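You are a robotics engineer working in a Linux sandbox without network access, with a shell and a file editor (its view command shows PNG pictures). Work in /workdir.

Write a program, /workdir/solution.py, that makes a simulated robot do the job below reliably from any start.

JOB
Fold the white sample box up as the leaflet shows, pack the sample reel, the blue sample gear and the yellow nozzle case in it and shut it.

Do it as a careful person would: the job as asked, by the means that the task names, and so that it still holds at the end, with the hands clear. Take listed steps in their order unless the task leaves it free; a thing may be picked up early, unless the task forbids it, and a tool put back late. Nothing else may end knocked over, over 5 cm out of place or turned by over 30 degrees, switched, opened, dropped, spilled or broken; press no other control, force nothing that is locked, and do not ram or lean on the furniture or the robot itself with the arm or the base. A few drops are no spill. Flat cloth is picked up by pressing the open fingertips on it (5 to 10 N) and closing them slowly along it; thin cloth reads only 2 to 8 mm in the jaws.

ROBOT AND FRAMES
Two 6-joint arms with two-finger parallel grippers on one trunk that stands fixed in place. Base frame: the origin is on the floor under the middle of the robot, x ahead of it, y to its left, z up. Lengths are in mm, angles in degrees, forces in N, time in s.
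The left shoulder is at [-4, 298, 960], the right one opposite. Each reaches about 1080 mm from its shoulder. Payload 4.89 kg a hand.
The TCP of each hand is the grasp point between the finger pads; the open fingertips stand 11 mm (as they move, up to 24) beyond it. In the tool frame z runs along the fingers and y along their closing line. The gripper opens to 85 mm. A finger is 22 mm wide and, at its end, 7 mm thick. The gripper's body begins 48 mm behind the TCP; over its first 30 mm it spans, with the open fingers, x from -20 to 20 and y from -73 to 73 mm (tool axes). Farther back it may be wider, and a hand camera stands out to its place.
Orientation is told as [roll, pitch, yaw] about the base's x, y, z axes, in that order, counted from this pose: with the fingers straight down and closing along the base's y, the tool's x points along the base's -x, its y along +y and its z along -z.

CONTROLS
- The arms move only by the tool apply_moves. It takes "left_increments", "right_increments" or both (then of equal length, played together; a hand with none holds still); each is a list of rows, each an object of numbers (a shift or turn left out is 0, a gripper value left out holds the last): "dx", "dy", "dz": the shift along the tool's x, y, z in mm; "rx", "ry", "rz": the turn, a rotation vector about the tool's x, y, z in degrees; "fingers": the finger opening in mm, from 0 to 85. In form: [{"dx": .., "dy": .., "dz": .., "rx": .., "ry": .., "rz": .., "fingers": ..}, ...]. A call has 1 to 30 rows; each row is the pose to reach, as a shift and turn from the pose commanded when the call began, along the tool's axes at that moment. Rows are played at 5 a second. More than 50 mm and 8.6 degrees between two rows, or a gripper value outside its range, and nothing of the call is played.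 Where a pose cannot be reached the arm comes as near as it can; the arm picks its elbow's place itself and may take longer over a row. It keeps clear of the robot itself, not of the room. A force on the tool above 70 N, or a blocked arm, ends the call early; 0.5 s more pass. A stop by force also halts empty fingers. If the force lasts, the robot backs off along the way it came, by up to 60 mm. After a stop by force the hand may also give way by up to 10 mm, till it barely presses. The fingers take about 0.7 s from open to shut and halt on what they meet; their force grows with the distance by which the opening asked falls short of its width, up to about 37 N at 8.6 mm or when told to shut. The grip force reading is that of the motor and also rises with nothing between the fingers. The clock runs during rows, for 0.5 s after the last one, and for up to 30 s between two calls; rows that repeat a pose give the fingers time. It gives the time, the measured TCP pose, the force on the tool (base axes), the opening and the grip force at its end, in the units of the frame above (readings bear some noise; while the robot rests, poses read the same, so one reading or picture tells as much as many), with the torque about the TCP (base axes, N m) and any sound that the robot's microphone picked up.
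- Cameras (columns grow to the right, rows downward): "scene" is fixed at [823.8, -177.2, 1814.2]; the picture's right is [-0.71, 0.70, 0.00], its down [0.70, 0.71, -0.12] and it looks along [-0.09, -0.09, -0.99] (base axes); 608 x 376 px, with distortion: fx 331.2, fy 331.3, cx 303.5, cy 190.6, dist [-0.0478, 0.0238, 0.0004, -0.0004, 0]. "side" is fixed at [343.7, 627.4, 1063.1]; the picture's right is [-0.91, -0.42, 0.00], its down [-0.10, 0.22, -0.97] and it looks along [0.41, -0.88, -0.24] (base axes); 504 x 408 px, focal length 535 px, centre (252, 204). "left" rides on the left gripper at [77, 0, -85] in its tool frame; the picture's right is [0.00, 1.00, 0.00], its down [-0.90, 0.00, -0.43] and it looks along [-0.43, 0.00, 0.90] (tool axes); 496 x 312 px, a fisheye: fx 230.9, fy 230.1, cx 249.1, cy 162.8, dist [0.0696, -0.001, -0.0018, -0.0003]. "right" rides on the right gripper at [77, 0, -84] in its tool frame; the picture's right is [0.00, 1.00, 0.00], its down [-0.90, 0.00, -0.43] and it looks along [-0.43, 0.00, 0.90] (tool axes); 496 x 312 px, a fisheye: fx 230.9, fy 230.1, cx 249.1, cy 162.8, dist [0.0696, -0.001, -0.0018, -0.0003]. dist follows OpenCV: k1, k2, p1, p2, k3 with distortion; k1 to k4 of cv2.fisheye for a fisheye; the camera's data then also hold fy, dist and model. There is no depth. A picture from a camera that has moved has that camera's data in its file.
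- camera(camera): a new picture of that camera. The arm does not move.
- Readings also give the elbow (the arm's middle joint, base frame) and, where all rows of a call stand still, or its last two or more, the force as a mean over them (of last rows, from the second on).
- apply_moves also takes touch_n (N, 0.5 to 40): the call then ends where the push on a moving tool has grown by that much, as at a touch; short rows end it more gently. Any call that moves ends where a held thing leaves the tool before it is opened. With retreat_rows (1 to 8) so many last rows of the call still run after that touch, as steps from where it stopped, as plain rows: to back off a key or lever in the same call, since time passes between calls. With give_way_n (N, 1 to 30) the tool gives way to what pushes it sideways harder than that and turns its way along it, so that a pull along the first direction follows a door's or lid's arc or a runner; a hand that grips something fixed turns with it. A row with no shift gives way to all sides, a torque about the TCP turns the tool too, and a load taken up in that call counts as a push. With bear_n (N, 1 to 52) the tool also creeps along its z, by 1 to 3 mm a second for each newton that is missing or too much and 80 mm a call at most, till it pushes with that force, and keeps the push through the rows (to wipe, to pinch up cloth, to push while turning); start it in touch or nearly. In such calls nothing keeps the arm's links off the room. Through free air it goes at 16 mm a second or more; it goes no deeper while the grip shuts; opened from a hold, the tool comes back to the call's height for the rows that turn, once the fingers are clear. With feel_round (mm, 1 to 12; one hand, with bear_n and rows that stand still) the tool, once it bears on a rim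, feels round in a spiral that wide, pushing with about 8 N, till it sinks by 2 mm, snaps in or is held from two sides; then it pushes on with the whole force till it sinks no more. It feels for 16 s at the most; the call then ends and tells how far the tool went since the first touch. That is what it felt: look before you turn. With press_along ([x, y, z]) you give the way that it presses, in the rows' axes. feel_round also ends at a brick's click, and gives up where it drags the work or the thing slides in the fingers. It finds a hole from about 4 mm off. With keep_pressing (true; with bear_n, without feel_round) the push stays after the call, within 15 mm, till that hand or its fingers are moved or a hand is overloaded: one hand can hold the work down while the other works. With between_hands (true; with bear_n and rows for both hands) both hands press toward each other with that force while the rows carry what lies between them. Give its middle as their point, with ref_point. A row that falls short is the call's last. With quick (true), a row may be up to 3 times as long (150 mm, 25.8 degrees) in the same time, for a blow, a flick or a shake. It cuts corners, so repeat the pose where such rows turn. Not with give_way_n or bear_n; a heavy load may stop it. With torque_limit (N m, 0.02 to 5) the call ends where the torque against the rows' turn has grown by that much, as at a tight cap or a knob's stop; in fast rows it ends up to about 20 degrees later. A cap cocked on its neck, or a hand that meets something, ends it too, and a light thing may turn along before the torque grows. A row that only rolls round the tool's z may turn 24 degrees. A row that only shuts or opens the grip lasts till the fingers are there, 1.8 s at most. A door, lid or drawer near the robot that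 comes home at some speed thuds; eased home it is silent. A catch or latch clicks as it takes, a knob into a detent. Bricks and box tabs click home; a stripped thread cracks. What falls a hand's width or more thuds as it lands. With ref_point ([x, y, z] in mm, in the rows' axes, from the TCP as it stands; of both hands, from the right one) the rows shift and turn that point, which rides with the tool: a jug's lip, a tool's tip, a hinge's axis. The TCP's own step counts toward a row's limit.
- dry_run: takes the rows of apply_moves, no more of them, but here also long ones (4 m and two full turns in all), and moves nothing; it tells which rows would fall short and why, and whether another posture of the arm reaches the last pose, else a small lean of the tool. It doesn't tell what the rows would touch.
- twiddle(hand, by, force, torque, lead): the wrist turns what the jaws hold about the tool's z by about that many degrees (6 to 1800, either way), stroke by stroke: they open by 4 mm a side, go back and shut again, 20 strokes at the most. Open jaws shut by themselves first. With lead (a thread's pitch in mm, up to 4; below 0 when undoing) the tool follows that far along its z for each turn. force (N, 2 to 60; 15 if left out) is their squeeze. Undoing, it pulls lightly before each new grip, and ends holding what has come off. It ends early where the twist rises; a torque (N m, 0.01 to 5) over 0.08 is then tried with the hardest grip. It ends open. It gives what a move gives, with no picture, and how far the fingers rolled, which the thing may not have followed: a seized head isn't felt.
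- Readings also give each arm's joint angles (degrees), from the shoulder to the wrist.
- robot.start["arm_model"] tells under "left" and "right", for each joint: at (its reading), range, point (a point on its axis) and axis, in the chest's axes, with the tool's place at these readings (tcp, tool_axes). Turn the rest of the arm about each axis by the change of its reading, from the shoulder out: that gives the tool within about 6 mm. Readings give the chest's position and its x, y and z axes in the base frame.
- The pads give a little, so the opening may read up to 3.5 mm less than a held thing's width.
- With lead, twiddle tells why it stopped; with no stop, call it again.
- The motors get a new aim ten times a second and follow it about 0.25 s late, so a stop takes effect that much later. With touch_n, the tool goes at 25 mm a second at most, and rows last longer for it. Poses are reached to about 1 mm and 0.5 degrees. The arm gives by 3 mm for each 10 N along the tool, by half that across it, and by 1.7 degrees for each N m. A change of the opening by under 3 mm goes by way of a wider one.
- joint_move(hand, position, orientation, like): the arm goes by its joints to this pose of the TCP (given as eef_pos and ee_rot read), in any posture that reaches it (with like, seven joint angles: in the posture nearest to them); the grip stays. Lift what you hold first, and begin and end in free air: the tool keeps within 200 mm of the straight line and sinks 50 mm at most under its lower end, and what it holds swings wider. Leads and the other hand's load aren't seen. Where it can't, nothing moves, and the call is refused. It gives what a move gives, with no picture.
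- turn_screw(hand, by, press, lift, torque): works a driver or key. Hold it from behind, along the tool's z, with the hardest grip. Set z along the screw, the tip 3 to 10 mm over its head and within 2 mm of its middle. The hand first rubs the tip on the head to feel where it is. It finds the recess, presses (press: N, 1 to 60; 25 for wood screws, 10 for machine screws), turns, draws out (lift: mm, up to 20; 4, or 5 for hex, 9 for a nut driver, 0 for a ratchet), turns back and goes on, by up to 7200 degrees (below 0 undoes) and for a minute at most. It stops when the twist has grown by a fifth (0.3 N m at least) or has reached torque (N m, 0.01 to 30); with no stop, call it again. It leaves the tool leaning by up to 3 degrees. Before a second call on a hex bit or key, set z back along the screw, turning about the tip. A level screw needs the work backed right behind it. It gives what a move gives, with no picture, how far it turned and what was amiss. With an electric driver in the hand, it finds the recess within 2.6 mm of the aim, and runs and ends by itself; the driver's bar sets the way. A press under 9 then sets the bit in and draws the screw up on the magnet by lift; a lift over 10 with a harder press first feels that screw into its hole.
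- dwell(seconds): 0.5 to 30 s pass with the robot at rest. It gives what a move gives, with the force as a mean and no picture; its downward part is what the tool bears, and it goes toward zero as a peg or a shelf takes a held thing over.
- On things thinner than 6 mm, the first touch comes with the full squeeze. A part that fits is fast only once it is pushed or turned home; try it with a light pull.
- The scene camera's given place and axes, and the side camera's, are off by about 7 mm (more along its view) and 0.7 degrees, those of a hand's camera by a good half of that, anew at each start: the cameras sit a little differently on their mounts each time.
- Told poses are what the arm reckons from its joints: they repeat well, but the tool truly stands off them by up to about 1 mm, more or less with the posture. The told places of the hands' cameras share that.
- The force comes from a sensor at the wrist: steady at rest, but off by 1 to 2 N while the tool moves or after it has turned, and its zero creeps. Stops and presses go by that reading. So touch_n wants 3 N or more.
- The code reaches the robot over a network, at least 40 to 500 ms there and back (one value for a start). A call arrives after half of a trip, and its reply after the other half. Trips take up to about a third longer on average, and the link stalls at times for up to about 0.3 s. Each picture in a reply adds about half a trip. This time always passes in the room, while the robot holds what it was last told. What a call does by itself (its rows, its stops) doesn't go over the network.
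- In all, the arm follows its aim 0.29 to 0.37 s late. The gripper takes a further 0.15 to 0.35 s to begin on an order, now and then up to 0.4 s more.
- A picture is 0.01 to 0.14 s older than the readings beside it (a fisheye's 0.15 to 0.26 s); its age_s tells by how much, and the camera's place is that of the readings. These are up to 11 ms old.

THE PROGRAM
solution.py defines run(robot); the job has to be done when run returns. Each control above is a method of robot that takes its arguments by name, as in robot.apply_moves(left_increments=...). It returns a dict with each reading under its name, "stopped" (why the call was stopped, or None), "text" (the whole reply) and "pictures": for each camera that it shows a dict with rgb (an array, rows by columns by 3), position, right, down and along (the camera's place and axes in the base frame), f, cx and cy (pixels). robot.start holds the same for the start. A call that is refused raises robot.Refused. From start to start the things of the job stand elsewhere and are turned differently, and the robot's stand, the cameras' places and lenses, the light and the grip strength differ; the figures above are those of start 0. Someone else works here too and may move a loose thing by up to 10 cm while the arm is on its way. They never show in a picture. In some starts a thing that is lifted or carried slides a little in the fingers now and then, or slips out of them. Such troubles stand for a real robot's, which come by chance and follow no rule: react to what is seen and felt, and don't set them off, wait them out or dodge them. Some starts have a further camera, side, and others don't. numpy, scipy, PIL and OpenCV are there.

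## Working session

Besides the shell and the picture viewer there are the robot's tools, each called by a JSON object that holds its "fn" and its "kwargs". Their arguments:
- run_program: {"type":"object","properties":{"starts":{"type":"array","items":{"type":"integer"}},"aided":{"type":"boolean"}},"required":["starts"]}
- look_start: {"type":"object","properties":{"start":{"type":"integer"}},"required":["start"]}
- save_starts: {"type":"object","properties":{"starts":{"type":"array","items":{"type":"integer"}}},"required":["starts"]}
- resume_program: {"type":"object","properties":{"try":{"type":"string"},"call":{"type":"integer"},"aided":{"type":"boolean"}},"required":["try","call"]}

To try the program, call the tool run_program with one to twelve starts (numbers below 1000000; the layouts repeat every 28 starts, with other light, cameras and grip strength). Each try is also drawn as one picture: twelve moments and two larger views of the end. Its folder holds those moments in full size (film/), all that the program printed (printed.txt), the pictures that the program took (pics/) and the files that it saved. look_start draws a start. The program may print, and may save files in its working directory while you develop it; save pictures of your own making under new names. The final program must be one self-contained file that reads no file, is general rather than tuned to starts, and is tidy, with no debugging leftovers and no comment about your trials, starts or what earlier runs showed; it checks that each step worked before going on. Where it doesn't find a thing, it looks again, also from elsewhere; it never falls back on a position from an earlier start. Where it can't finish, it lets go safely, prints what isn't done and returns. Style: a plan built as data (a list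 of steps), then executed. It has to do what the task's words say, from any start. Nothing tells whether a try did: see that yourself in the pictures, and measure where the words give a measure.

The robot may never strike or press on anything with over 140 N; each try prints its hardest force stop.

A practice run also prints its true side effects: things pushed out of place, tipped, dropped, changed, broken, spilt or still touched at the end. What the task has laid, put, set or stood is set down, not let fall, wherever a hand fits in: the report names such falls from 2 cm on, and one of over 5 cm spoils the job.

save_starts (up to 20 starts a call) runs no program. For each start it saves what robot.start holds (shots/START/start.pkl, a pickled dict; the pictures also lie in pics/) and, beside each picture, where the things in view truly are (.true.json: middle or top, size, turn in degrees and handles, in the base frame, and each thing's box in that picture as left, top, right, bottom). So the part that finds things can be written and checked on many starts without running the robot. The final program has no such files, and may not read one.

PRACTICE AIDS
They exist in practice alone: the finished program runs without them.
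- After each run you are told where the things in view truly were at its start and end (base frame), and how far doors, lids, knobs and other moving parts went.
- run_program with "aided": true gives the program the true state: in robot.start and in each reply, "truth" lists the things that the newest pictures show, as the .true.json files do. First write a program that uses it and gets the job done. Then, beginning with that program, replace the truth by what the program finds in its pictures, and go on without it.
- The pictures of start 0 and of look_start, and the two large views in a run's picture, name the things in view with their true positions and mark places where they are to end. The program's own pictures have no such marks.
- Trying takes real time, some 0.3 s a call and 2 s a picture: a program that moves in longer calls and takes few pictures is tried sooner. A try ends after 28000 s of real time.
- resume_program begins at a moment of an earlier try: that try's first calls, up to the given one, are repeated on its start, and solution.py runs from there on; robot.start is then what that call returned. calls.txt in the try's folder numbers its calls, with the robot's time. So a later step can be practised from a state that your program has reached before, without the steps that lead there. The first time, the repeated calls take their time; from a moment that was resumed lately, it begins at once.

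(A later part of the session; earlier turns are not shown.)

```bash
cd /workdir; ls; wc -l src/*.py
```

```text
__pycache__
camlib.py
dev.py
devlib.py
ed.py
kin.py
lg
lib0.py
lib1.py
ll
mk
mont.py
o1.py
pics
pv
runs
shots
solution.py
src
st.py
st2.py
st3.py
start0
sv
t1.py
t2.py
t3.py
t4.py
t5.py
t6.py
t7.py
t8.py
v
   94 src/10_base.py
   71 src/20_model.py
   68 src/30_shot.py
  143 src/40_findbox.py
   56 src/45_finditems.py
  110 src/50_arms.py
  122 src/60_job.py
  106 src/65_samples.py
  107 src/70_prepare.py
  195 src/75_fold.py
   72 src/80_pack.py
   61 src/90_plan.py
 1205 total
```

```bash
cd /workdir; cat src/10_base.py src/20_model.py src/30_shot.py
```

```text
"""Fold the white sample box, pack the reel, the gear and the nozzle case, and shut it.

Box frame: the origin lies on the table under the middle of the box's floor, y points
toward the lid, z up.  Lengths are in mm, angles in degrees, forces in N.
"""
import re
from collections import namedtuple
from functools import cached_property
from itertools import product

import cv2
import numpy as np
from scipy.ndimage import gaussian_filter, map_coordinates
from scipy.spatial.transform import Rotation

# ---------------------------------------------------------------- geometry

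X, Y, Z = np.eye(3)
LEFT, RIGHT = HANDS = ("left", "right")
FINGERS_DOWN = np.diag([-1.0, 1.0, -1.0])
Pose = namedtuple("Pose", "position axes opening")


def vec(*values):
    return np.array(values, float)


def sind(angle):
    return np.sin(np.radians(angle))


def cosd(angle):
    return np.cos(np.radians(angle))


def wrap(angle, period=360):
    return (angle + period / 2) % period - period / 2


def turn(axis, angle=1.0):
    return Rotation.from_rotvec(np.radians(angle) * np.asarray(axis, float)).as_matrix()


def rotation_vector(matrix):
    return Rotation.from_matrix(matrix).as_rotvec(degrees=True)


def unit(vector):
    return vector / (np.linalg.norm(vector) + 1e-9)


def span(start, stop, step):
    """Evenly spaced values from start to stop, both included, at most step apart."""
    return np.linspace(start, stop, int(np.ceil(abs(stop - start) / step)) + 1)


class StepFailed(Exception):
    """A step did not have the effect that it should have."""


def attitude(yaw=0, toward=Y, lean=0):
    """Tool axes: fingers down, turned by yaw, then with the wrist leaned toward a direction."""
    return turn(np.cross(Z, toward), lean) @ turn(Z, yaw) @ FINGERS_DOWN


def tip_length(opening):
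    """How far the fingertips stand beyond the TCP."""
    return np.sqrt(57.5 ** 2 - (min(opening, 85) / 2 - 5.7) ** 2) - 33


def tip_pose(point, axes, opening, at=(0, 0)):
    """The pose that puts the spot at (tool x, y) of the fingertips on a point."""
    return Pose(point - axes @ (*at, tip_length(opening)), axes, opening)


def tip_of(pose, at=(0, 0)):
    return pose.position + pose.axes @ (*at, tip_length(pose.opening))


def shifted(pose, by):
    return pose._replace(position=pose.position + by)


def hand_spheres(position, axes, opening):
    """A hand's bulk as (centre, radius) pairs."""
    tip = tip_length(opening)
    spheres = [(0, 0, z, 48) for z in range(-130, -290, -30)] + [(0, 0, -90, 36), (84, 0, -98, 28)]
    for side in (-1, 1):
        spheres += [(0, side * (opening / 2 + 4), tip - back, 14) for back in (5, 15, 25, 35)]
        spheres += [(0, side * (opening / 2 + 16), tip - 52, 22), (0, side * (opening / 4 + 30), -55, 27),
                    (0, side * 45, -78, 28)]
    return [(position + axes @ sphere[:3], sphere[3]) for sphere in spheres]


# ---------------------------------------------------------------- the box

Panel = namedtuple("Panel", "parent outward hinge corners")
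HALF_WIDTH, HALF_DEPTH, HEIGHT, LID_LENGTH, CARD = 81.0, 69.5, 53.0, 132.0, 1.5


def symmetric(*corners):
    return [(x, y) for x, y in corners] + [(-x, y) for x, y in reversed(corners)]


def cutting_pattern():
    """The flat blank: each panel's parent, the way it points, its crease and its corners."""
    panels = {
        "floor": Panel(None, Y, 0, symmetric((81, -69.5), (81, 69.5))),
        "front wall": Panel("floor", -Y, 69.5, symmetric((81, -69.5), (81, -122.7))),
        "wall top": Panel("front wall", -Y, 122.7, symmetric((79, -122.7), (79, -127.6))),
        "inner wall": Panel("wall top", -Y, 127.6, symmetric((79, -127.6), (76, -180))),
        "back wall": Panel("floor", Y, 69.5, symmetric((81, 69.5), (81, 122.5))),
        "lid": Panel("back wall", Y, 122.5, symmetric((77.5, 122.5), (77.5, 254.6))),
        "flap": Panel("lid", Y, 254.6, symmetric((71, 254.6), (60, 301.5))),
    }
    side = [(81, -67.2), (134.3, -67.2), (134.3, 67.2), (81, 67.2)]
    front_ear = [(82.5, -67.2), (82.5, -129), (124, -129), (133, -110), (133, -67.2)]
    back_ear = [(82.5, 67.2), (82.5, 125), (124, 125), (133, 106), (133, 67.2)]
    wing = [(77.5, 127), (95, 132.5), (110, 144), (120.5, 160), (124.3, 178.5), (124.3, 232.5), (77.5, 251)]
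    for name, sign in (("near", -1), ("far", 1)):
        mirror = vec(sign, 1)
        panels[name + " side"] = Panel("floor", sign * X, 81, side * mirror)
        panels[name + " front ear"] = Panel(name + " side", -Y, 67.2, front_ear * mirror)
        panels[name + " back ear"] = Panel(name + " side", Y, 67.2, back_ear * mirror)
        panels[name + " wing"] = Panel("lid", sign * X, 77.5, wing * mirror)
    return panels


def rim_points(corners, spacing=5):
    """Points all round a flat polygon."""
    corners = np.c_[corners, np.zeros(len(corners))]
    return np.concatenate([np.linspace(a, b, int(np.linalg.norm(b - a) / spacing) + 1, endpoint=False)
                           for a, b in zip(corners, np.roll(corners, -1, axis=0))])


def is_cut(name, point):
    """Whether a point of a panel's rim lies on a cut edge rather than beside another panel."""
    return all(cv2.pointPolygonTest(np.float32(panel.corners), tuple(point[:2]), True) < -3
               for other, panel in PANELS.items() if other != name)


PANELS = cutting_pattern()
RIMS = {name: rim_points(panel.corners) for name, panel in PANELS.items()}
CUT = np.array([is_cut(name, point) for name, rim in RIMS.items() for point in rim])
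FLAT = dict.fromkeys(list(PANELS)[1:], 0.0)


def box_frame(box):
    """Origin and axes of a box, which is a dict of x, y, z, yaw and each panel's fold angle."""
    return vec(box["x"], box["y"], box["z"]), turn(Z, box["yaw"])


def box_rims(box):
    """The rim points of every panel in the base frame."""
    origin, axes = box_frame(box)
    placed = {"floor": (origin + Z, axes)}
    for name in FLAT:
        panel = PANELS[name]
        shift, axes = placed[panel.parent]
        crease = panel.outward * panel.hinge
        fold = turn((panel.outward[1], -panel.outward[0], 0), box[name])
        placed[name] = (shift + axes @ (crease - fold @ crease), axes @ fold)
    return [RIMS[name] @ axes.T + shift for name, (shift, axes) in placed.items()]


# ---------------------------------------------------------------- pictures

class Shot:
    """One picture with its camera.  mount is the camera's error (shift, turn) in its own axes."""

    def __init__(self, name, picture, mount, hands):
        self.name, self.picture, self.mount, self.hands = name, picture, mount, hands
        self.rgb = np.asarray(picture["rgb"], np.float32)
        smooth = cv2.GaussianBlur(self.rgb, (0, 0), 0.7)
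        self.tint = np.median(((smooth + 1) / (smooth.mean(axis=2, keepdims=True) + 1))[smooth[..., 1] > 35], axis=0)
        logarithm = np.log(smooth / self.tint + 15)
        self.warmth = cv2.GaussianBlur(logarithm @ np.float32([0.5, 0.5, -1]), (0, 0), 0.6)    # cut edges are brown
        self.cardness = logarithm[..., 1] + 4 * self.warmth    # card is bright, or warm where it is in shade

    def place(self, mount=None):
        mount = self.mount if mount is None else mount
        axes = np.array([self.picture[key] for key in ("right", "down", "along")], float).T
        return vec(*self.picture["position"]) + axes @ mount[:3], axes @ turn(mount[3:])

    def project(self, points, mount=None):
        position, axes = self.place(mount)
        x, y, z = np.moveaxis((points - position) @ axes, -1, 0)
        lens = self.picture
        k = np.r_[lens.get("dist", ()), np.zeros(5)]
        if lens.get("model") == "fisheye":
            radius = np.hypot(x, y) + 1e-9
            angle = np.arctan2(radius, z)
            scale = angle * np.polyval([k[3], k[2], k[1], k[0], 1], np.minimum(angle, 1.5) ** 2) / radius
            u, v = x * scale, y * scale
        else:
            x, y = x / np.maximum(z, 1), y / np.maximum(z, 1)
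            r2 = np.minimum(x * x + y * y, 2)
            scale = np.polyval([k[4], k[1], k[0], 1], r2)
            u = x * scale + 2 * k[2] * x * y + k[3] * (r2 + 2 * x * x)
            v = y * scale + 2 * k[3] * x * y + k[2] * (r2 + 2 * y * y)
        return np.stack([lens["f"] * u + lens["cx"], lens.get("fy", lens["f"]) * v + lens["cy"]], axis=-1)

    def sees(self, points):
        """Which points lie in the picture and are not hidden by a hand."""
        return self.read(self.clear, self.project(points)) > 0.99

    @cached_property
    def clear(self):
        mask = np.ones(self.warmth.shape, np.float32)
        position, axes = self.place()
        circle = np.array([(cosd(a), sind(a)) for a in range(0, 360, 30)])
        for centre, radius in self.hands:
            ray = centre - position
            if ray @ axes[:, 2] > 0:
                across = np.linalg.svd(ray[None])[2][1:]
                cv2.fillPoly(mask, [np.int32(self.project(centre + radius * circle @ across))], 0)
        return mask

    @staticmethod
    def read(image, pixels):
        return map_coordinates(image, [pixels[..., 1], pixels[..., 0]], order=1)

    def from_above(self, grid):
        """The colours at a grid of points, and where they are valid."""
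        pixels = np.float32(self.project(grid))
        return cv2.remap(self.rgb, pixels, None, cv2.INTER_LINEAR), self.read(self.clear, pixels) > 0.99


def level_grid(low, high, z, step):
    xs, ys = np.meshgrid(np.arange(low[0], high[0], step), np.arange(low[1], high[1], step), indexing="ij")
    return np.dstack([xs, ys, np.full(xs.shape, float(z))])
```

```bash
cd /workdir; cat src/40_findbox.py src/45_finditems.py
```

```text
# ---------------------------------------------------------------- finding the box

Outline = namedtuple("Outline", "index pixel normal length offset strength")


def visible_edges(shot, rims):
    """Each rim point's pixel, normal and length; which are on the silhouette; which show the camera a cut edge."""
    camera, points = shot.place()[0], np.concatenate(rims)
    pixels = shot.project(points)
    columns, rows = np.int32(np.clip(pixels.round(), 0, np.array(shot.warmth.shape[::-1]) - 1)).T
    cover, visible = np.zeros(shot.warmth.shape, np.uint8), shot.read(shot.clear, pixels) > 0.99
    tangents, facing = [], []
    for rim, loop in zip(rims, np.split(pixels, np.cumsum([len(rim) for rim in rims]))):
        shape = cv2.fillPoly(np.zeros_like(cover), [np.int32(np.clip(loop, -9999, 9999) * 16)], 1, shift=4)
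        cover |= shape
        middle = rim.mean(axis=0)
        face = unit(np.cross(rim[0] - middle, rim[1] - middle))
        side = np.sign((camera - middle) @ face)
        visible &= (shape[rows, columns] == 0) | (side * (points - middle) @ face > -0.5)
        tangents.append(side * (np.roll(loop, 1, axis=0) - np.roll(loop, -1, axis=0)) / 2)
        outward, rays = np.cross(np.roll(rim, -1, axis=0) - rim, face), camera - rim
        facing.append((outward * rays).sum(axis=1)
                      > 0.7 * np.linalg.norm(outward, axis=1) * np.linalg.norm(rays, axis=1))
    tangents = np.concatenate(tangents)
    lengths = np.linalg.norm(tangents, axis=1) + 1e-9
    normals = tangents[:, ::-1] * (1, -1) / lengths[:, None]
    near_enough = shot.picture["f"] * CARD > 0.8 * np.linalg.norm(points - camera, axis=1)
    cut = visible & CUT & np.concatenate(facing) & near_enough
    beside = [shot.read(np.float32(cover), pixels + offset * normals) for offset in (-2.5, 2.5, 5)]
    silhouette = visible & ~cut & (beside[0] > 0.9) & (beside[1] + beside[2] < 0.1)
    return pixels, normals, lengths, silhouette, cut


def trace_outline(shot, rims, reach):
    """The visible points of the box's edges, each with the edge that the picture has within reach pixels."""
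    pixels, normals, lengths, silhouette, cut = visible_edges(shot, rims)
    index = np.flatnonzero(silhouette | cut)
    offsets = np.arange(-reach - 3, reach + 3.1, 0.25)
    across = pixels[index, None] + offsets[:, None] * normals[index, None]
    cardness, warmth = shot.read(shot.cardness, across), shot.read(shot.warmth, across)
    step = cardness[:, 8:-16] - cardness[:, 16:-8]
    ridge = warmth[:, 12:-12] - np.maximum(warmth[:, :-24], warmth[:, 24:])
    evidence = np.where(cut[index, None], ridge / 0.04, step / 0.15)
    return Outline(index, pixels[index], normals[index], lengths[index], offsets[12:-12][evidence.argmax(axis=1)],
                   np.clip(evidence.max(axis=1) - 0.4, 0, 1))


def outline_support(box, shots):
    """Lengths in pixels of the outline that the pictures confirm, and of all that they should show."""
    rims = box_rims(box)
    outlines = [trace_outline(shot, rims, 1.5) for shot in shots]
    return sum(line.length @ line.strength for line in outlines), sum(line.length.sum() for line in outlines)


def fit_box(box, shots, slack, calibrate=False):
    """Lay the box's outline on the card edges.  slack says which values may change, and about how much.

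    With calibrate the cameras' mounts are corrected as well, in place.
    """
    mounts = {shot.name: shot.mount for shot in shots} if calibrate else {}
    prior = np.r_[[box[key] for key in slack], np.zeros(6 * len(mounts))]
    values = np.concatenate([prior[:len(slack)], *mounts.values()])
    stiffness = np.r_[list(slack.values()), [5, 5, 5, 0.5, 0.5, 0.5] * len(mounts)] ** -2.0

    def unpack(numbers):
        return {**box, **dict(zip(slack, numbers))}, dict(zip(mounts, numbers[len(slack):].reshape(-1, 6)))

    def misfit(numbers, outlines):
        trial, trial_mounts = unpack(numbers)
        points = np.concatenate(box_rims(trial))
        return np.concatenate([
            ((shot.project(points[line.index], trial_mounts.get(shot.name)) - line.pixel) * line.normal).sum(axis=1)
            - line.offset for shot, line in zip(shots, outlines)])

    for reach in (14, 10, 6, 4, 3, 3):
        rims = box_rims(box)
        outlines = [trace_outline(shot, rims, reach) for shot in shots]
        strength = np.concatenate([line.strength for line in outlines])
        error = misfit(values, outlines)
        slope = np.array([misfit(values + nudge, outlines) - error for nudge in 0.01 * np.eye(len(values))]) / 0.01
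        change = np.zeros(len(values))
        for tolerance in np.geomspace(reach, reach / 4, 8):
            weighted = slope * 0.5 * strength / (1 + ((error + change @ slope) / tolerance) ** 2)
            change = -np.linalg.solve(weighted @ slope.T + np.diag(stiffness),
                                      weighted @ error + stiffness * (values - prior))
        values = values + change
        box, corrected = unpack(values)
        for name, mount in corrected.items():
            mounts[name][:] = mount
    return box


def likeliest_angles(box, shots, panels):
    """The box with those fold angles of these panels that explain the pictures best."""
    def score(trial):
        confirmed, expected = outline_support(trial, shots)
        return confirmed - 0.5 * expected - 0.05 * sum(abs(trial[panel] - box[panel]) for panel in panels)
    angles = product(np.arange(-6.0, 121, 3 * len(panels)), repeat=len(panels))
    return max([box] + [{**box, **dict(zip(panels, choice))} for choice in angles], key=score)


def search_box(box, shot, heights):
    """The box put where its plan view matches a picture best, on a table at one of these heights."""
    step, radius = 5, 66
    rims = box_rims({**box, "x": 0, "y": 0, "yaw": 0})
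    patterns = {}
    for yaw in range(-180, 180, 4):
        cover = np.zeros((2 * radius + 1,) * 2, np.float32)
        for rim in rims:
            cv2.fillPoly(cover, [np.int32(((rim @ turn(Z, yaw).T)[:, 1::-1] / step + radius) * 16)], 1, shift=4)
        patterns[yaw] = np.dstack(np.gradient(gaussian_filter(cover, 0.7)))
    best_score, best = -np.inf, box
    for z in heights:
        grid = level_grid((0, -800), (1350, 800), z, step)
        colours, valid = shot.from_above(grid)
        slope = np.dstack(np.gradient(gaussian_filter(np.log(colours[..., 0] + 10), 1)))
        slope /= np.maximum(np.linalg.norm(slope, axis=2, keepdims=True), 0.1)
        slope[gaussian_filter(np.float32(valid), 1) < 0.99] = 0
        for yaw, pattern in patterns.items():
            _, score, _, (column, row) = cv2.minMaxLoc(cv2.matchTemplate(slope, pattern, cv2.TM_CCORR))
            if score > best_score:
                best_score, best = score, {**box, **dict(zip("xyz", grid[row + radius, column + radius])), "yaw": yaw}
    return best


def find_table_edge(box, shots):
    """The x of the table's front edge: the long straight step in brightness that all pictures agree on."""
    grid = level_grid((box["x"] - 400, -450), (box["x"] - 20, 450), box["z"], 2)
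    votes = np.zeros(len(grid))
    for shot in shots:
        colours, valid = shot.from_above(grid)
        slope = np.gradient(gaussian_filter(np.log(colours.mean(axis=2) + 10), (0.7, 6)), axis=0)
        usable = gaussian_filter(np.float32(valid), (2, 6)) > 0.99
        share = (np.minimum(np.abs(slope) / 0.04, 1) ** 2 * usable).sum(axis=1) / (usable.sum(axis=1) + 50)
        votes += np.log(gaussian_filter(share, 1.5) + 0.15)
    return grid[np.argmax(votes), 0, 0]


def well_seen(box, shots):
    confirmed, expected = outline_support(box, shots)
    return confirmed > max(0.75 * expected, 200)


# ---------------------------------------------------------------- finding the samples

Sample = namedtuple("Sample", "name colour length width height round")
Sighting = namedtuple("Sighting", "centre yaw score")
REEL = Sample("reel", "red", 54, 54, 18, True)
GEAR = Sample("gear", "blue", 48, 48, 16, True)
CASE = Sample("nozzle case", "yellow", 50, 32, 17, False)
SAMPLES = (REEL, GEAR, CASE)


def colour_share(shot, grid, colour):
    """How clearly, from 0 to 1, each point of the grid has this colour."""
    colours, valid = shot.from_above(grid)
    red, green, blue = np.moveaxis(colours / shot.tint, -1, 0)
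    reddish, yellowish = (red - green) / (red + green + 20), (green - blue) / (green + blue + 20)
    measure = {"red": reddish - 0.4 * np.abs(yellowish), "blue": -yellowish - 0.08,
               "yellow": yellowish - np.abs(reddish) - 0.04}[colour]
    return np.clip((measure - 0.03) / 0.08, 0, 1).astype(np.float32) * valid


def coloured_shape(sample, yaw, slant, radius=60):
    """The coloured part of a sample, laid on the level of its middle by a view with this slant."""
    if sample.round:
        rim = sample.width / 2 * np.array([(cosd(a), sind(a)) for a in range(0, 360, 10)])
    else:
        rim = np.array(symmetric((1, -1), (1, 1))) * (sample.length / 2, sample.width / 2) @ turn(Z, yaw)[:2, :2].T
    top, bottom = (np.int32((rim + sign * slant * sample.height / 2 + radius)[:, ::-1] * 16) for sign in (1, -1))
    shape = np.zeros((2 * radius + 1,) * 2, np.float32)
    cv2.fillConvexPoly(shape, cv2.convexHull(np.r_[top, bottom]), 1, shift=4)
    if sample is REEL:    # only the winding under its black flange is red
        cv2.fillConvexPoly(shape, top, 0, shift=4)
    return gaussian_filter(shape, 1)


def spot_sample(sample, shot, table_z, low, high):
    """The best match for a sample within a rectangle of the table, or None."""
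    level, camera = table_z + sample.height / 2, shot.place()[0]
    grid = level_grid(low, high, level, 2.5)
    share = colour_share(shot, grid, sample.colour)
    _, _, blobs, middles = cv2.connectedComponentsWithStats(np.uint8(gaussian_filter(share, 1) > 0.4))
    best = None
    for blob in 1 + np.argsort(-blobs[1:, cv2.CC_STAT_AREA])[:4]:
        middle = grid[int(middles[blob, 1]), int(middles[blob, 0])]
        slant = (middle - camera)[:2] / (camera[2] - level)
        if blobs[blob, cv2.CC_STAT_AREA] < 12 or np.linalg.norm(slant) > 2.5:
            continue
        patch = level_grid(middle - 95, middle + 95, level, 1)
        share = colour_share(shot, patch, sample.colour)
        for yaw in [0] if sample.round else range(-90, 90, 3):
            match = cv2.matchTemplate(share, coloured_shape(sample, yaw, slant), cv2.TM_CCORR_NORMED)
            _, score, _, (column, row) = cv2.minMaxLoc(match)
            if score > (best.score if best else 0.6):
                best = Sighting(patch[row + 60, column + 60], yaw, score)
    return best
```

```bash
cd /workdir; cat src/50_arms.py src/60_job.py src/65_samples.py
```

```text
# ---------------------------------------------------------------- the arms

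class Arms:
    """Plays paths of TCP poses (base frame) and keeps track of what the robot was last told."""

    def __init__(self, robot):
        self.robot = robot
        self.reading = robot.start
        self.aim = {hand: self.measured(hand) for hand in HANDS}
        self.mounts = {}
        self.clicks = 0

    def measured(self, hand):
        axes = Rotation.from_euler("xyz", self.reading[hand + "_ee_rot"], degrees=True).as_matrix() @ FINGERS_DOWN
        return Pose(vec(*self.reading[hand + "_eef_pos"]), axes, np.clip(self.reading[hand + "_width"], 0, 85))

    def force(self, hand):
        return vec(*self.reading[hand + "_force"])

    def note(self, reply):
        self.reading = reply
        self.clicks += str(reply.get("heard", "")).count("click")

    def wait(self, seconds):
        self.note(self.robot.dwell(seconds=seconds))

    def shoot(self, *cameras):
        self.wait(0.5)
        hands = [sphere for hand in HANDS for sphere in hand_spheres(*self.measured(hand))]
        return [Shot(name, self.robot.camera(camera=name)["pictures"][name],
                     self.mounts.setdefault(name, np.zeros(6)), hands) for name in cameras]

    def rows(self, paths, step):
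        """The paths cut into rows that the robot accepts."""
        rows, last = [], self.aim
        for goals in zip(*paths.values()):
            goals = dict(zip(paths, goals))
            shifts = {hand: goal.position - last[hand].position for hand, goal in goals.items()}
            turns = {hand: rotation_vector(last[hand].axes.T @ goal.axes) for hand, goal in goals.items()}
            count = 1 + int(max(max(np.linalg.norm(shifts[hand]) / step, np.linalg.norm(turns[hand]) / 8)
                                for hand in goals))
            for share in np.arange(1, count + 1) / count:
                rows.append({hand: Pose(last[hand].position + share * shifts[hand],
                                        last[hand].axes @ turn(turns[hand], share), goal.opening)
                             for hand, goal in goals.items()})
            last = goals
        return rows

    def increment(self, hand, pose):
        start = self.aim[hand]
        numbers = np.r_[(pose.position - start.position) @ start.axes,
                        rotation_vector(start.axes.T @ pose.axes), pose.opening]
        return dict(zip(("dx", "dy", "dz", "rx", "ry", "rz", "fingers"), map(float, numbers)))

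    def play(self, paths, step=40, carrying=False, **options):
        """Move the hands along their paths together.  Tells whether a touch ended the move."""
        rows, interruptions = self.rows(paths, step), 0
        while rows:
            batch, start = rows[:30], dict(self.aim)
            increments = {hand + "_increments": [self.increment(hand, row[hand]) for row in batch] for hand in paths}
            try:
                self.note(self.robot.apply_moves(**increments, **options))
            except self.robot.Refused as refusal:
                raise StepFailed(f"the move was refused ({refusal})")
            self.aim.update(batch[-1])
            reason = self.reading["stopped"] or ("out of reach" if "out of reach" in self.reading["text"] else "")
            if not reason:
                rows = rows[30:]
                continue
            number = re.search(r"row (\d+)", reason)
            reached = min(int(number.group(1)), len(batch)) - 1 if number else 0
            for hand in paths:
                self.aim[hand] = self.measured(hand)._replace(opening=batch[reached][hand].opening)
            if "touch_n" in options and "as much as was asked" in reason:
                for hand, pose in batch[reached].items():
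                    way = unit(batch[-1][hand].position - start[hand].position)
                    shortfall = (pose.position - self.aim[hand].position) @ way
                    self.aim[hand] = pose._replace(position=pose.position - shortfall * way)
                return True
            interruptions += 1
            if carrying or "left the tool" not in reason or interruptions > 6:
                raise StepFailed(reason)
            rows = rows[reached:]
        return False

    def go(self, hand, *poses, **options):
        return self.play({hand: poses}, **options)

    def shift(self, hand, by, **options):
        return self.go(hand, shifted(self.aim[hand], by), **options)

    def grip(self, hand, opening):
        """Set the fingers and return the opening that they reach."""
        self.go(hand, *[self.aim[hand]._replace(opening=opening)] * 3)
        return self.measured(hand).opening

    def press(self, hand, force, *poses, **options):
        """Push straight down with this force, on the spot and then along the poses."""
        down = (-Z @ self.aim[hand].axes).tolist()
        self.go(hand, *[self.aim[hand]] * 6, *poses, bear_n=force, press_along=down, **options)

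    def settle(self, hand):
        """In free air: draw the record of the hand's aim toward its measured pose."""
        aim, measured = self.aim[hand], self.measured(hand)
        gap = measured.position - aim.position
        share = 1.0 if np.linalg.norm(gap) > 2.5 else 0.4
        self.aim[hand] = Pose(aim.position + share * gap,
                              aim.axes @ turn(rotation_vector(aim.axes.T @ measured.axes), share), aim.opening)


# ---------------------------------------------------------------- the work place

Hold = namedtuple("Hold", "hand y axes watch_y")
UPRIGHT = attitude()
OTHER = {LEFT: RIGHT, RIGHT: LEFT}
ASIDE = {LEFT: 480, RIGHT: -200}     # the base y at which a hand waits
VIEW_HEIGHT = 195
EDGE_TO_BOX = 100                    # the near side and wing stand out over the table's edge
WORK_Y = 75                          # both arms reach all of the box here
FREE_DEPTH = 220                     # farther from the table's edge, the leaflet may be in the way
CORNER = 11                          # half the width of a fingertip


class Job:
    """What is known of the box, the table and the samples, and the moves that all steps share."""

    def __init__(self, robot):
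        self.arms = Arms(robot)
        self.box = None
        self.edge = None
        self.holding = None
        self.samples = {}

    def to_base(self, point):
        origin, axes = box_frame(self.box)
        return origin + axes @ point

    def to_box(self, point):
        origin, axes = box_frame(self.box)
        return (point - origin) @ axes

    def pose(self, point, axes=UPRIGHT, opening=0, at=(0, 0)):
        """The pose that puts the spot at (tool x, y) of the fingertips on a point of the box frame."""
        return tip_pose(self.to_base(point), box_frame(self.box)[1] @ axes, opening, at)

    def tip(self, hand, at=(0, 0)):
        return self.to_box(tip_of(self.arms.measured(hand), at))

    def rise(self, hand, height, **options):
        if self.tip(hand)[2] < height - 5:
            self.arms.shift(hand, (height - self.tip(hand)[2]) * Z, **{"step": 25, **options})
        self.arms.settle(hand)

    def travel(self, hand, goal, height=100, **options):
        """Go to a pose through free air, with the fingertips at least this high on the way."""
        self.rise(hand, height, **options)
        start = self.arms.aim[hand]
        above = shifted(goal, max(self.box["z"] + height - tip_of(goal)[2], 0) * Z)
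        detour = [shifted(pose, min(self.edge + FREE_DEPTH - pose.position[0], 0) * X) for pose in (start, above)]
        far = abs(goal.position[1] - start.position[1]) > 60
        self.arms.go(hand, *(detour if far else ()), above, goal, **options)
        self.arms.settle(hand)

    def hover(self, hand, x, y):
        self.travel(hand, tip_pose(vec(x, y, self.box["z"] + VIEW_HEIGHT), UPRIGHT, 0))

    def stand_by(self, hand):
        self.hover(hand, self.edge + EDGE_TO_BOX, ASIDE[hand])

    def match_box(self, guess, shots, panels):
        """The box as the pictures show it, starting from a guess; None if they do not bear that out."""
        def slack(box):
            return {"x": 10, "y": 10, "yaw": 3, **{name: 3 for name in FLAT if box[name]}}
        box = fit_box(guess, shots, slack(guess))
        if panels:
            box = likeliest_angles(box, shots, panels)
            box = fit_box({**guess, **{key: box[key] for key in ("x", "y", "yaw", *panels)}}, shots, slack(box))
        return box if well_seen(box, shots) else None

    def look(self, hand, y, *panels):
        """Measure from above where the box lies and how far these panels are folded."""
        for _ in range(3):
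            viewpoint = self.to_base(y * Y)
            self.hover(hand, min(viewpoint[0] + 15, self.edge + FREE_DEPTH), viewpoint[1])
            shots = self.arms.shoot(hand)
            box = self.match_box(self.box, shots, panels)
            for shot in [] if box else self.arms.shoot("scene") + shots:
                guess = fit_box(search_box(self.box, shot, [self.box["z"]]), [shot], {"x": 20, "y": 20, "yaw": 5})
                box = box or self.match_box(guess, shots, panels)
            if box is None:
                break
            self.box.update({key: box[key] for key in ("x", "y", "yaw", *panels)})
            if np.linalg.norm(self.to_base(y * Y) - viewpoint) < 25:
                return
        raise StepFailed("the box does not look as it should")

    def confirm(self, hand, y, angles, tolerance):
        """Check by sight that the panels stand at about these angles."""
        self.box.update(angles)
        self.look(hand, y, *angles)
        for panel, angle in angles.items():
            if abs(self.box[panel] - angle) > tolerance:
                raise StepFailed(f"the {panel} stands at {self.box[panel]:.0f} degrees instead of about {angle}")

    def let_go(self):
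        if self.holding:
            hand, self.holding = self.holding.hand, None
            self.arms.shift(hand, 35 * Z)
            self.arms.settle(hand)
            self.stand_by(hand)

    def hold(self, hold):
        """See that the box is pinned to the table in this way.  Returns the free hand."""
        hand, free = hold.hand, OTHER[hold.hand]
        if self.holding is hold and self.arms.force(hand)[2] > 15:
            return free
        self.let_go()
        self.stand_by(free)
        self.travel(hand, self.pose((0, hold.y, 85), hold.axes))
        self.look(free, hold.watch_y)
        self.arms.go(hand, self.pose((0, hold.y, 75), hold.axes))
        self.arms.shift(hand, -85 * Z, step=5, touch_n=4)
        if self.tip(hand)[2] > 12:
            raise StepFailed("the holding hand met something above the card")
        self.arms.press(hand, 30, keep_pressing=True)
        self.look(free, hold.watch_y)
        if np.linalg.norm(self.tip(hand)[:2] - (0, hold.y)) > 10:
            raise StepFailed("the box is not held at the right spot")
        self.holding = hold
        return free


# ---------------------------------------------------------------- handling the samples

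RIGHT_ARM_BASE = vec(60, -420, 0)
WRIST_REACH = 890                    # from the arm's base, seen from above
ROOM_Y = -570                        # there may be a wall to the right of this
CARRY_HEIGHT = 30
SURVEY_SPOTS = [(130, -330), (250, -380), (20, -350), (150, -80)]    # depth from the table's edge, base y


def survey(job, samples):
    """Look over the table, from one place after another, till these samples are seen clearly."""
    found = {}
    for depth, y in SURVEY_SPOTS:
        job.hover(RIGHT, job.edge + depth, y)
        for shot, sample in product(job.arms.shoot(RIGHT, "scene"), samples):
            seen = spot_sample(sample, shot, job.box["z"], (job.edge - 20, -680), (job.edge + 650, 350))
            if seen and (sample not in found or seen.score > found[sample].score):
                found[sample] = seen
        if all(sample in found and found[sample].score > 0.8 for sample in samples):
            break
    job.samples.update(found)
    for sample in samples:
        if sample not in found:
            raise StepFailed(f"the {sample.name} is nowhere to be seen")


def grasp_pose(job, sample):
    """The most upright grip that is within reach and clear of the wall, the box and the other samples."""
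    seen = job.samples[sample]
    others = [other.centre for kind, other in job.samples.items() if kind is not sample]
    walls = np.concatenate(box_rims(job.box))
    walls = walls[walls[:, 2] > job.box["z"] + 15]
    handy = np.degrees(np.arctan2(seen.centre[1], seen.centre[0] - 300))
    room = min(ROOM_Y, seen.centre[1] - 75)

    def awkwardness(grip):
        (yaw, width), lean = grip
        axes = turn(Z, yaw) @ attitude(0, X, lean)
        wrist, camera = seen.centre - 266 * axes[:, 2], seen.centre + axes @ (85, 0, -120)
        forearm_y = 0.82 * seen.centre[1] - 246 + 0.82 * (wrist - seen.centre)[1]
        excess = [np.linalg.norm((wrist - RIGHT_ARM_BASE)[:2]) - WRIST_REACH, room - forearm_y, room + 30 - camera[1]]
        for side in (-1, 1):
            finger = seen.centre + side * (width / 2 + 18) * axes[:, 1]
            excess += [room + 30 - finger[1]] + [50 - np.linalg.norm(finger - other) for other in others]
            excess += [35 - np.linalg.norm((walls - finger)[:, :2], axis=1).min(initial=99)]
        return (np.maximum(excess, 0).sum() + 0.5 * abs(lean) + 0.04 * abs(yaw - handy)
                + 3 * (lean != 0 or width != sample.width))

    if sample.round:
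        grips = [(yaw, sample.width) for yaw in range(-120, 61, 10)]
    else:
        grips = [(handy + wrap(seen.yaw + quarter - handy, 180), width)
                 for quarter, width in ((0, sample.width), (90, sample.length))]
    (yaw, width), lean = min(product(grips, range(-36, 37, 3)), key=awkwardness)
    lowest = vec(*seen.centre[:2], job.box["z"] + 4 + CORNER * sind(abs(lean)))
    return tip_pose(lowest, turn(Z, yaw) @ attitude(0, X, lean), width)


def pick_up(job, sample):
    """Look at the sample from close by, grip it and lift it a little.  Returns the grip."""
    arms = job.arms
    for _ in range(5):
        expected, grasp = job.samples[sample], grasp_pose(job, sample)
        job.travel(RIGHT, shifted(grasp, 105 * Z + 35 * grasp.axes[:, 0])._replace(opening=80))
        seen = spot_sample(sample, arms.shoot(RIGHT)[0], job.box["z"], expected.centre - 150, expected.centre + 150)
        if seen is None:
            survey(job, [sample])
            continue
        job.samples[sample] = seen
        if np.linalg.norm(seen.centre - expected.centre) < 12:
            break
    else:
        raise StepFailed(f"the {sample.name} cannot be made out from close by")
    grasp = grasp_pose(job, sample)
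    astride = grasp._replace(opening=grasp.opening + 26)
    job.travel(RIGHT, shifted(astride, 65 * Z))
    arms.go(RIGHT, astride, step=5, touch_n=4)
    if arms.measured(RIGHT).position[2] > grasp.position[2] + 5:
        raise StepFailed(f"the fingers met something on the way down to the {sample.name}")
    if abs(arms.grip(RIGHT, 0) - grasp.opening) > 4:
        raise StepFailed(f"the {sample.name} is not squarely in the fingers")
    job.rise(RIGHT, CARRY_HEIGHT, carrying=True)
    return grasp


def set_down(job, sample):
    """Lower the held sample till it stands, let go and draw the hand out."""
    arms = job.arms
    if not arms.shift(RIGHT, -(job.tip(RIGHT)[2] + 12) * Z, step=3, touch_n=3, carrying=True):
        raise StepFailed(f"the {sample.name} found nothing to stand on")
    arms.grip(RIGHT, arms.measured(RIGHT).opening + 9)
    job.rise(RIGHT, 100)


def park(job, sample):
    """Put the held sample on a free spot that is easy to reach."""
    others = [other.centre for kind, other in job.samples.items() if kind is not sample]
    obstacles = np.vstack(others + box_rims(job.box))
    spots = level_grid((job.edge + 60, -390), (job.edge + FREE_DEPTH + 1, -240), job.box["z"], 10).reshape(-1, 3)
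    spot = max(spots, key=lambda spot: np.linalg.norm(obstacles - spot, axis=1).min())
    job.travel(RIGHT, tip_pose(spot + CARRY_HEIGHT * Z, job.arms.aim[RIGHT].axes, 0), CARRY_HEIGHT,
               step=25, carrying=True)
    set_down(job, sample)
    job.samples[sample] = job.samples[sample]._replace(centre=spot + sample.height / 2 * Z)
```

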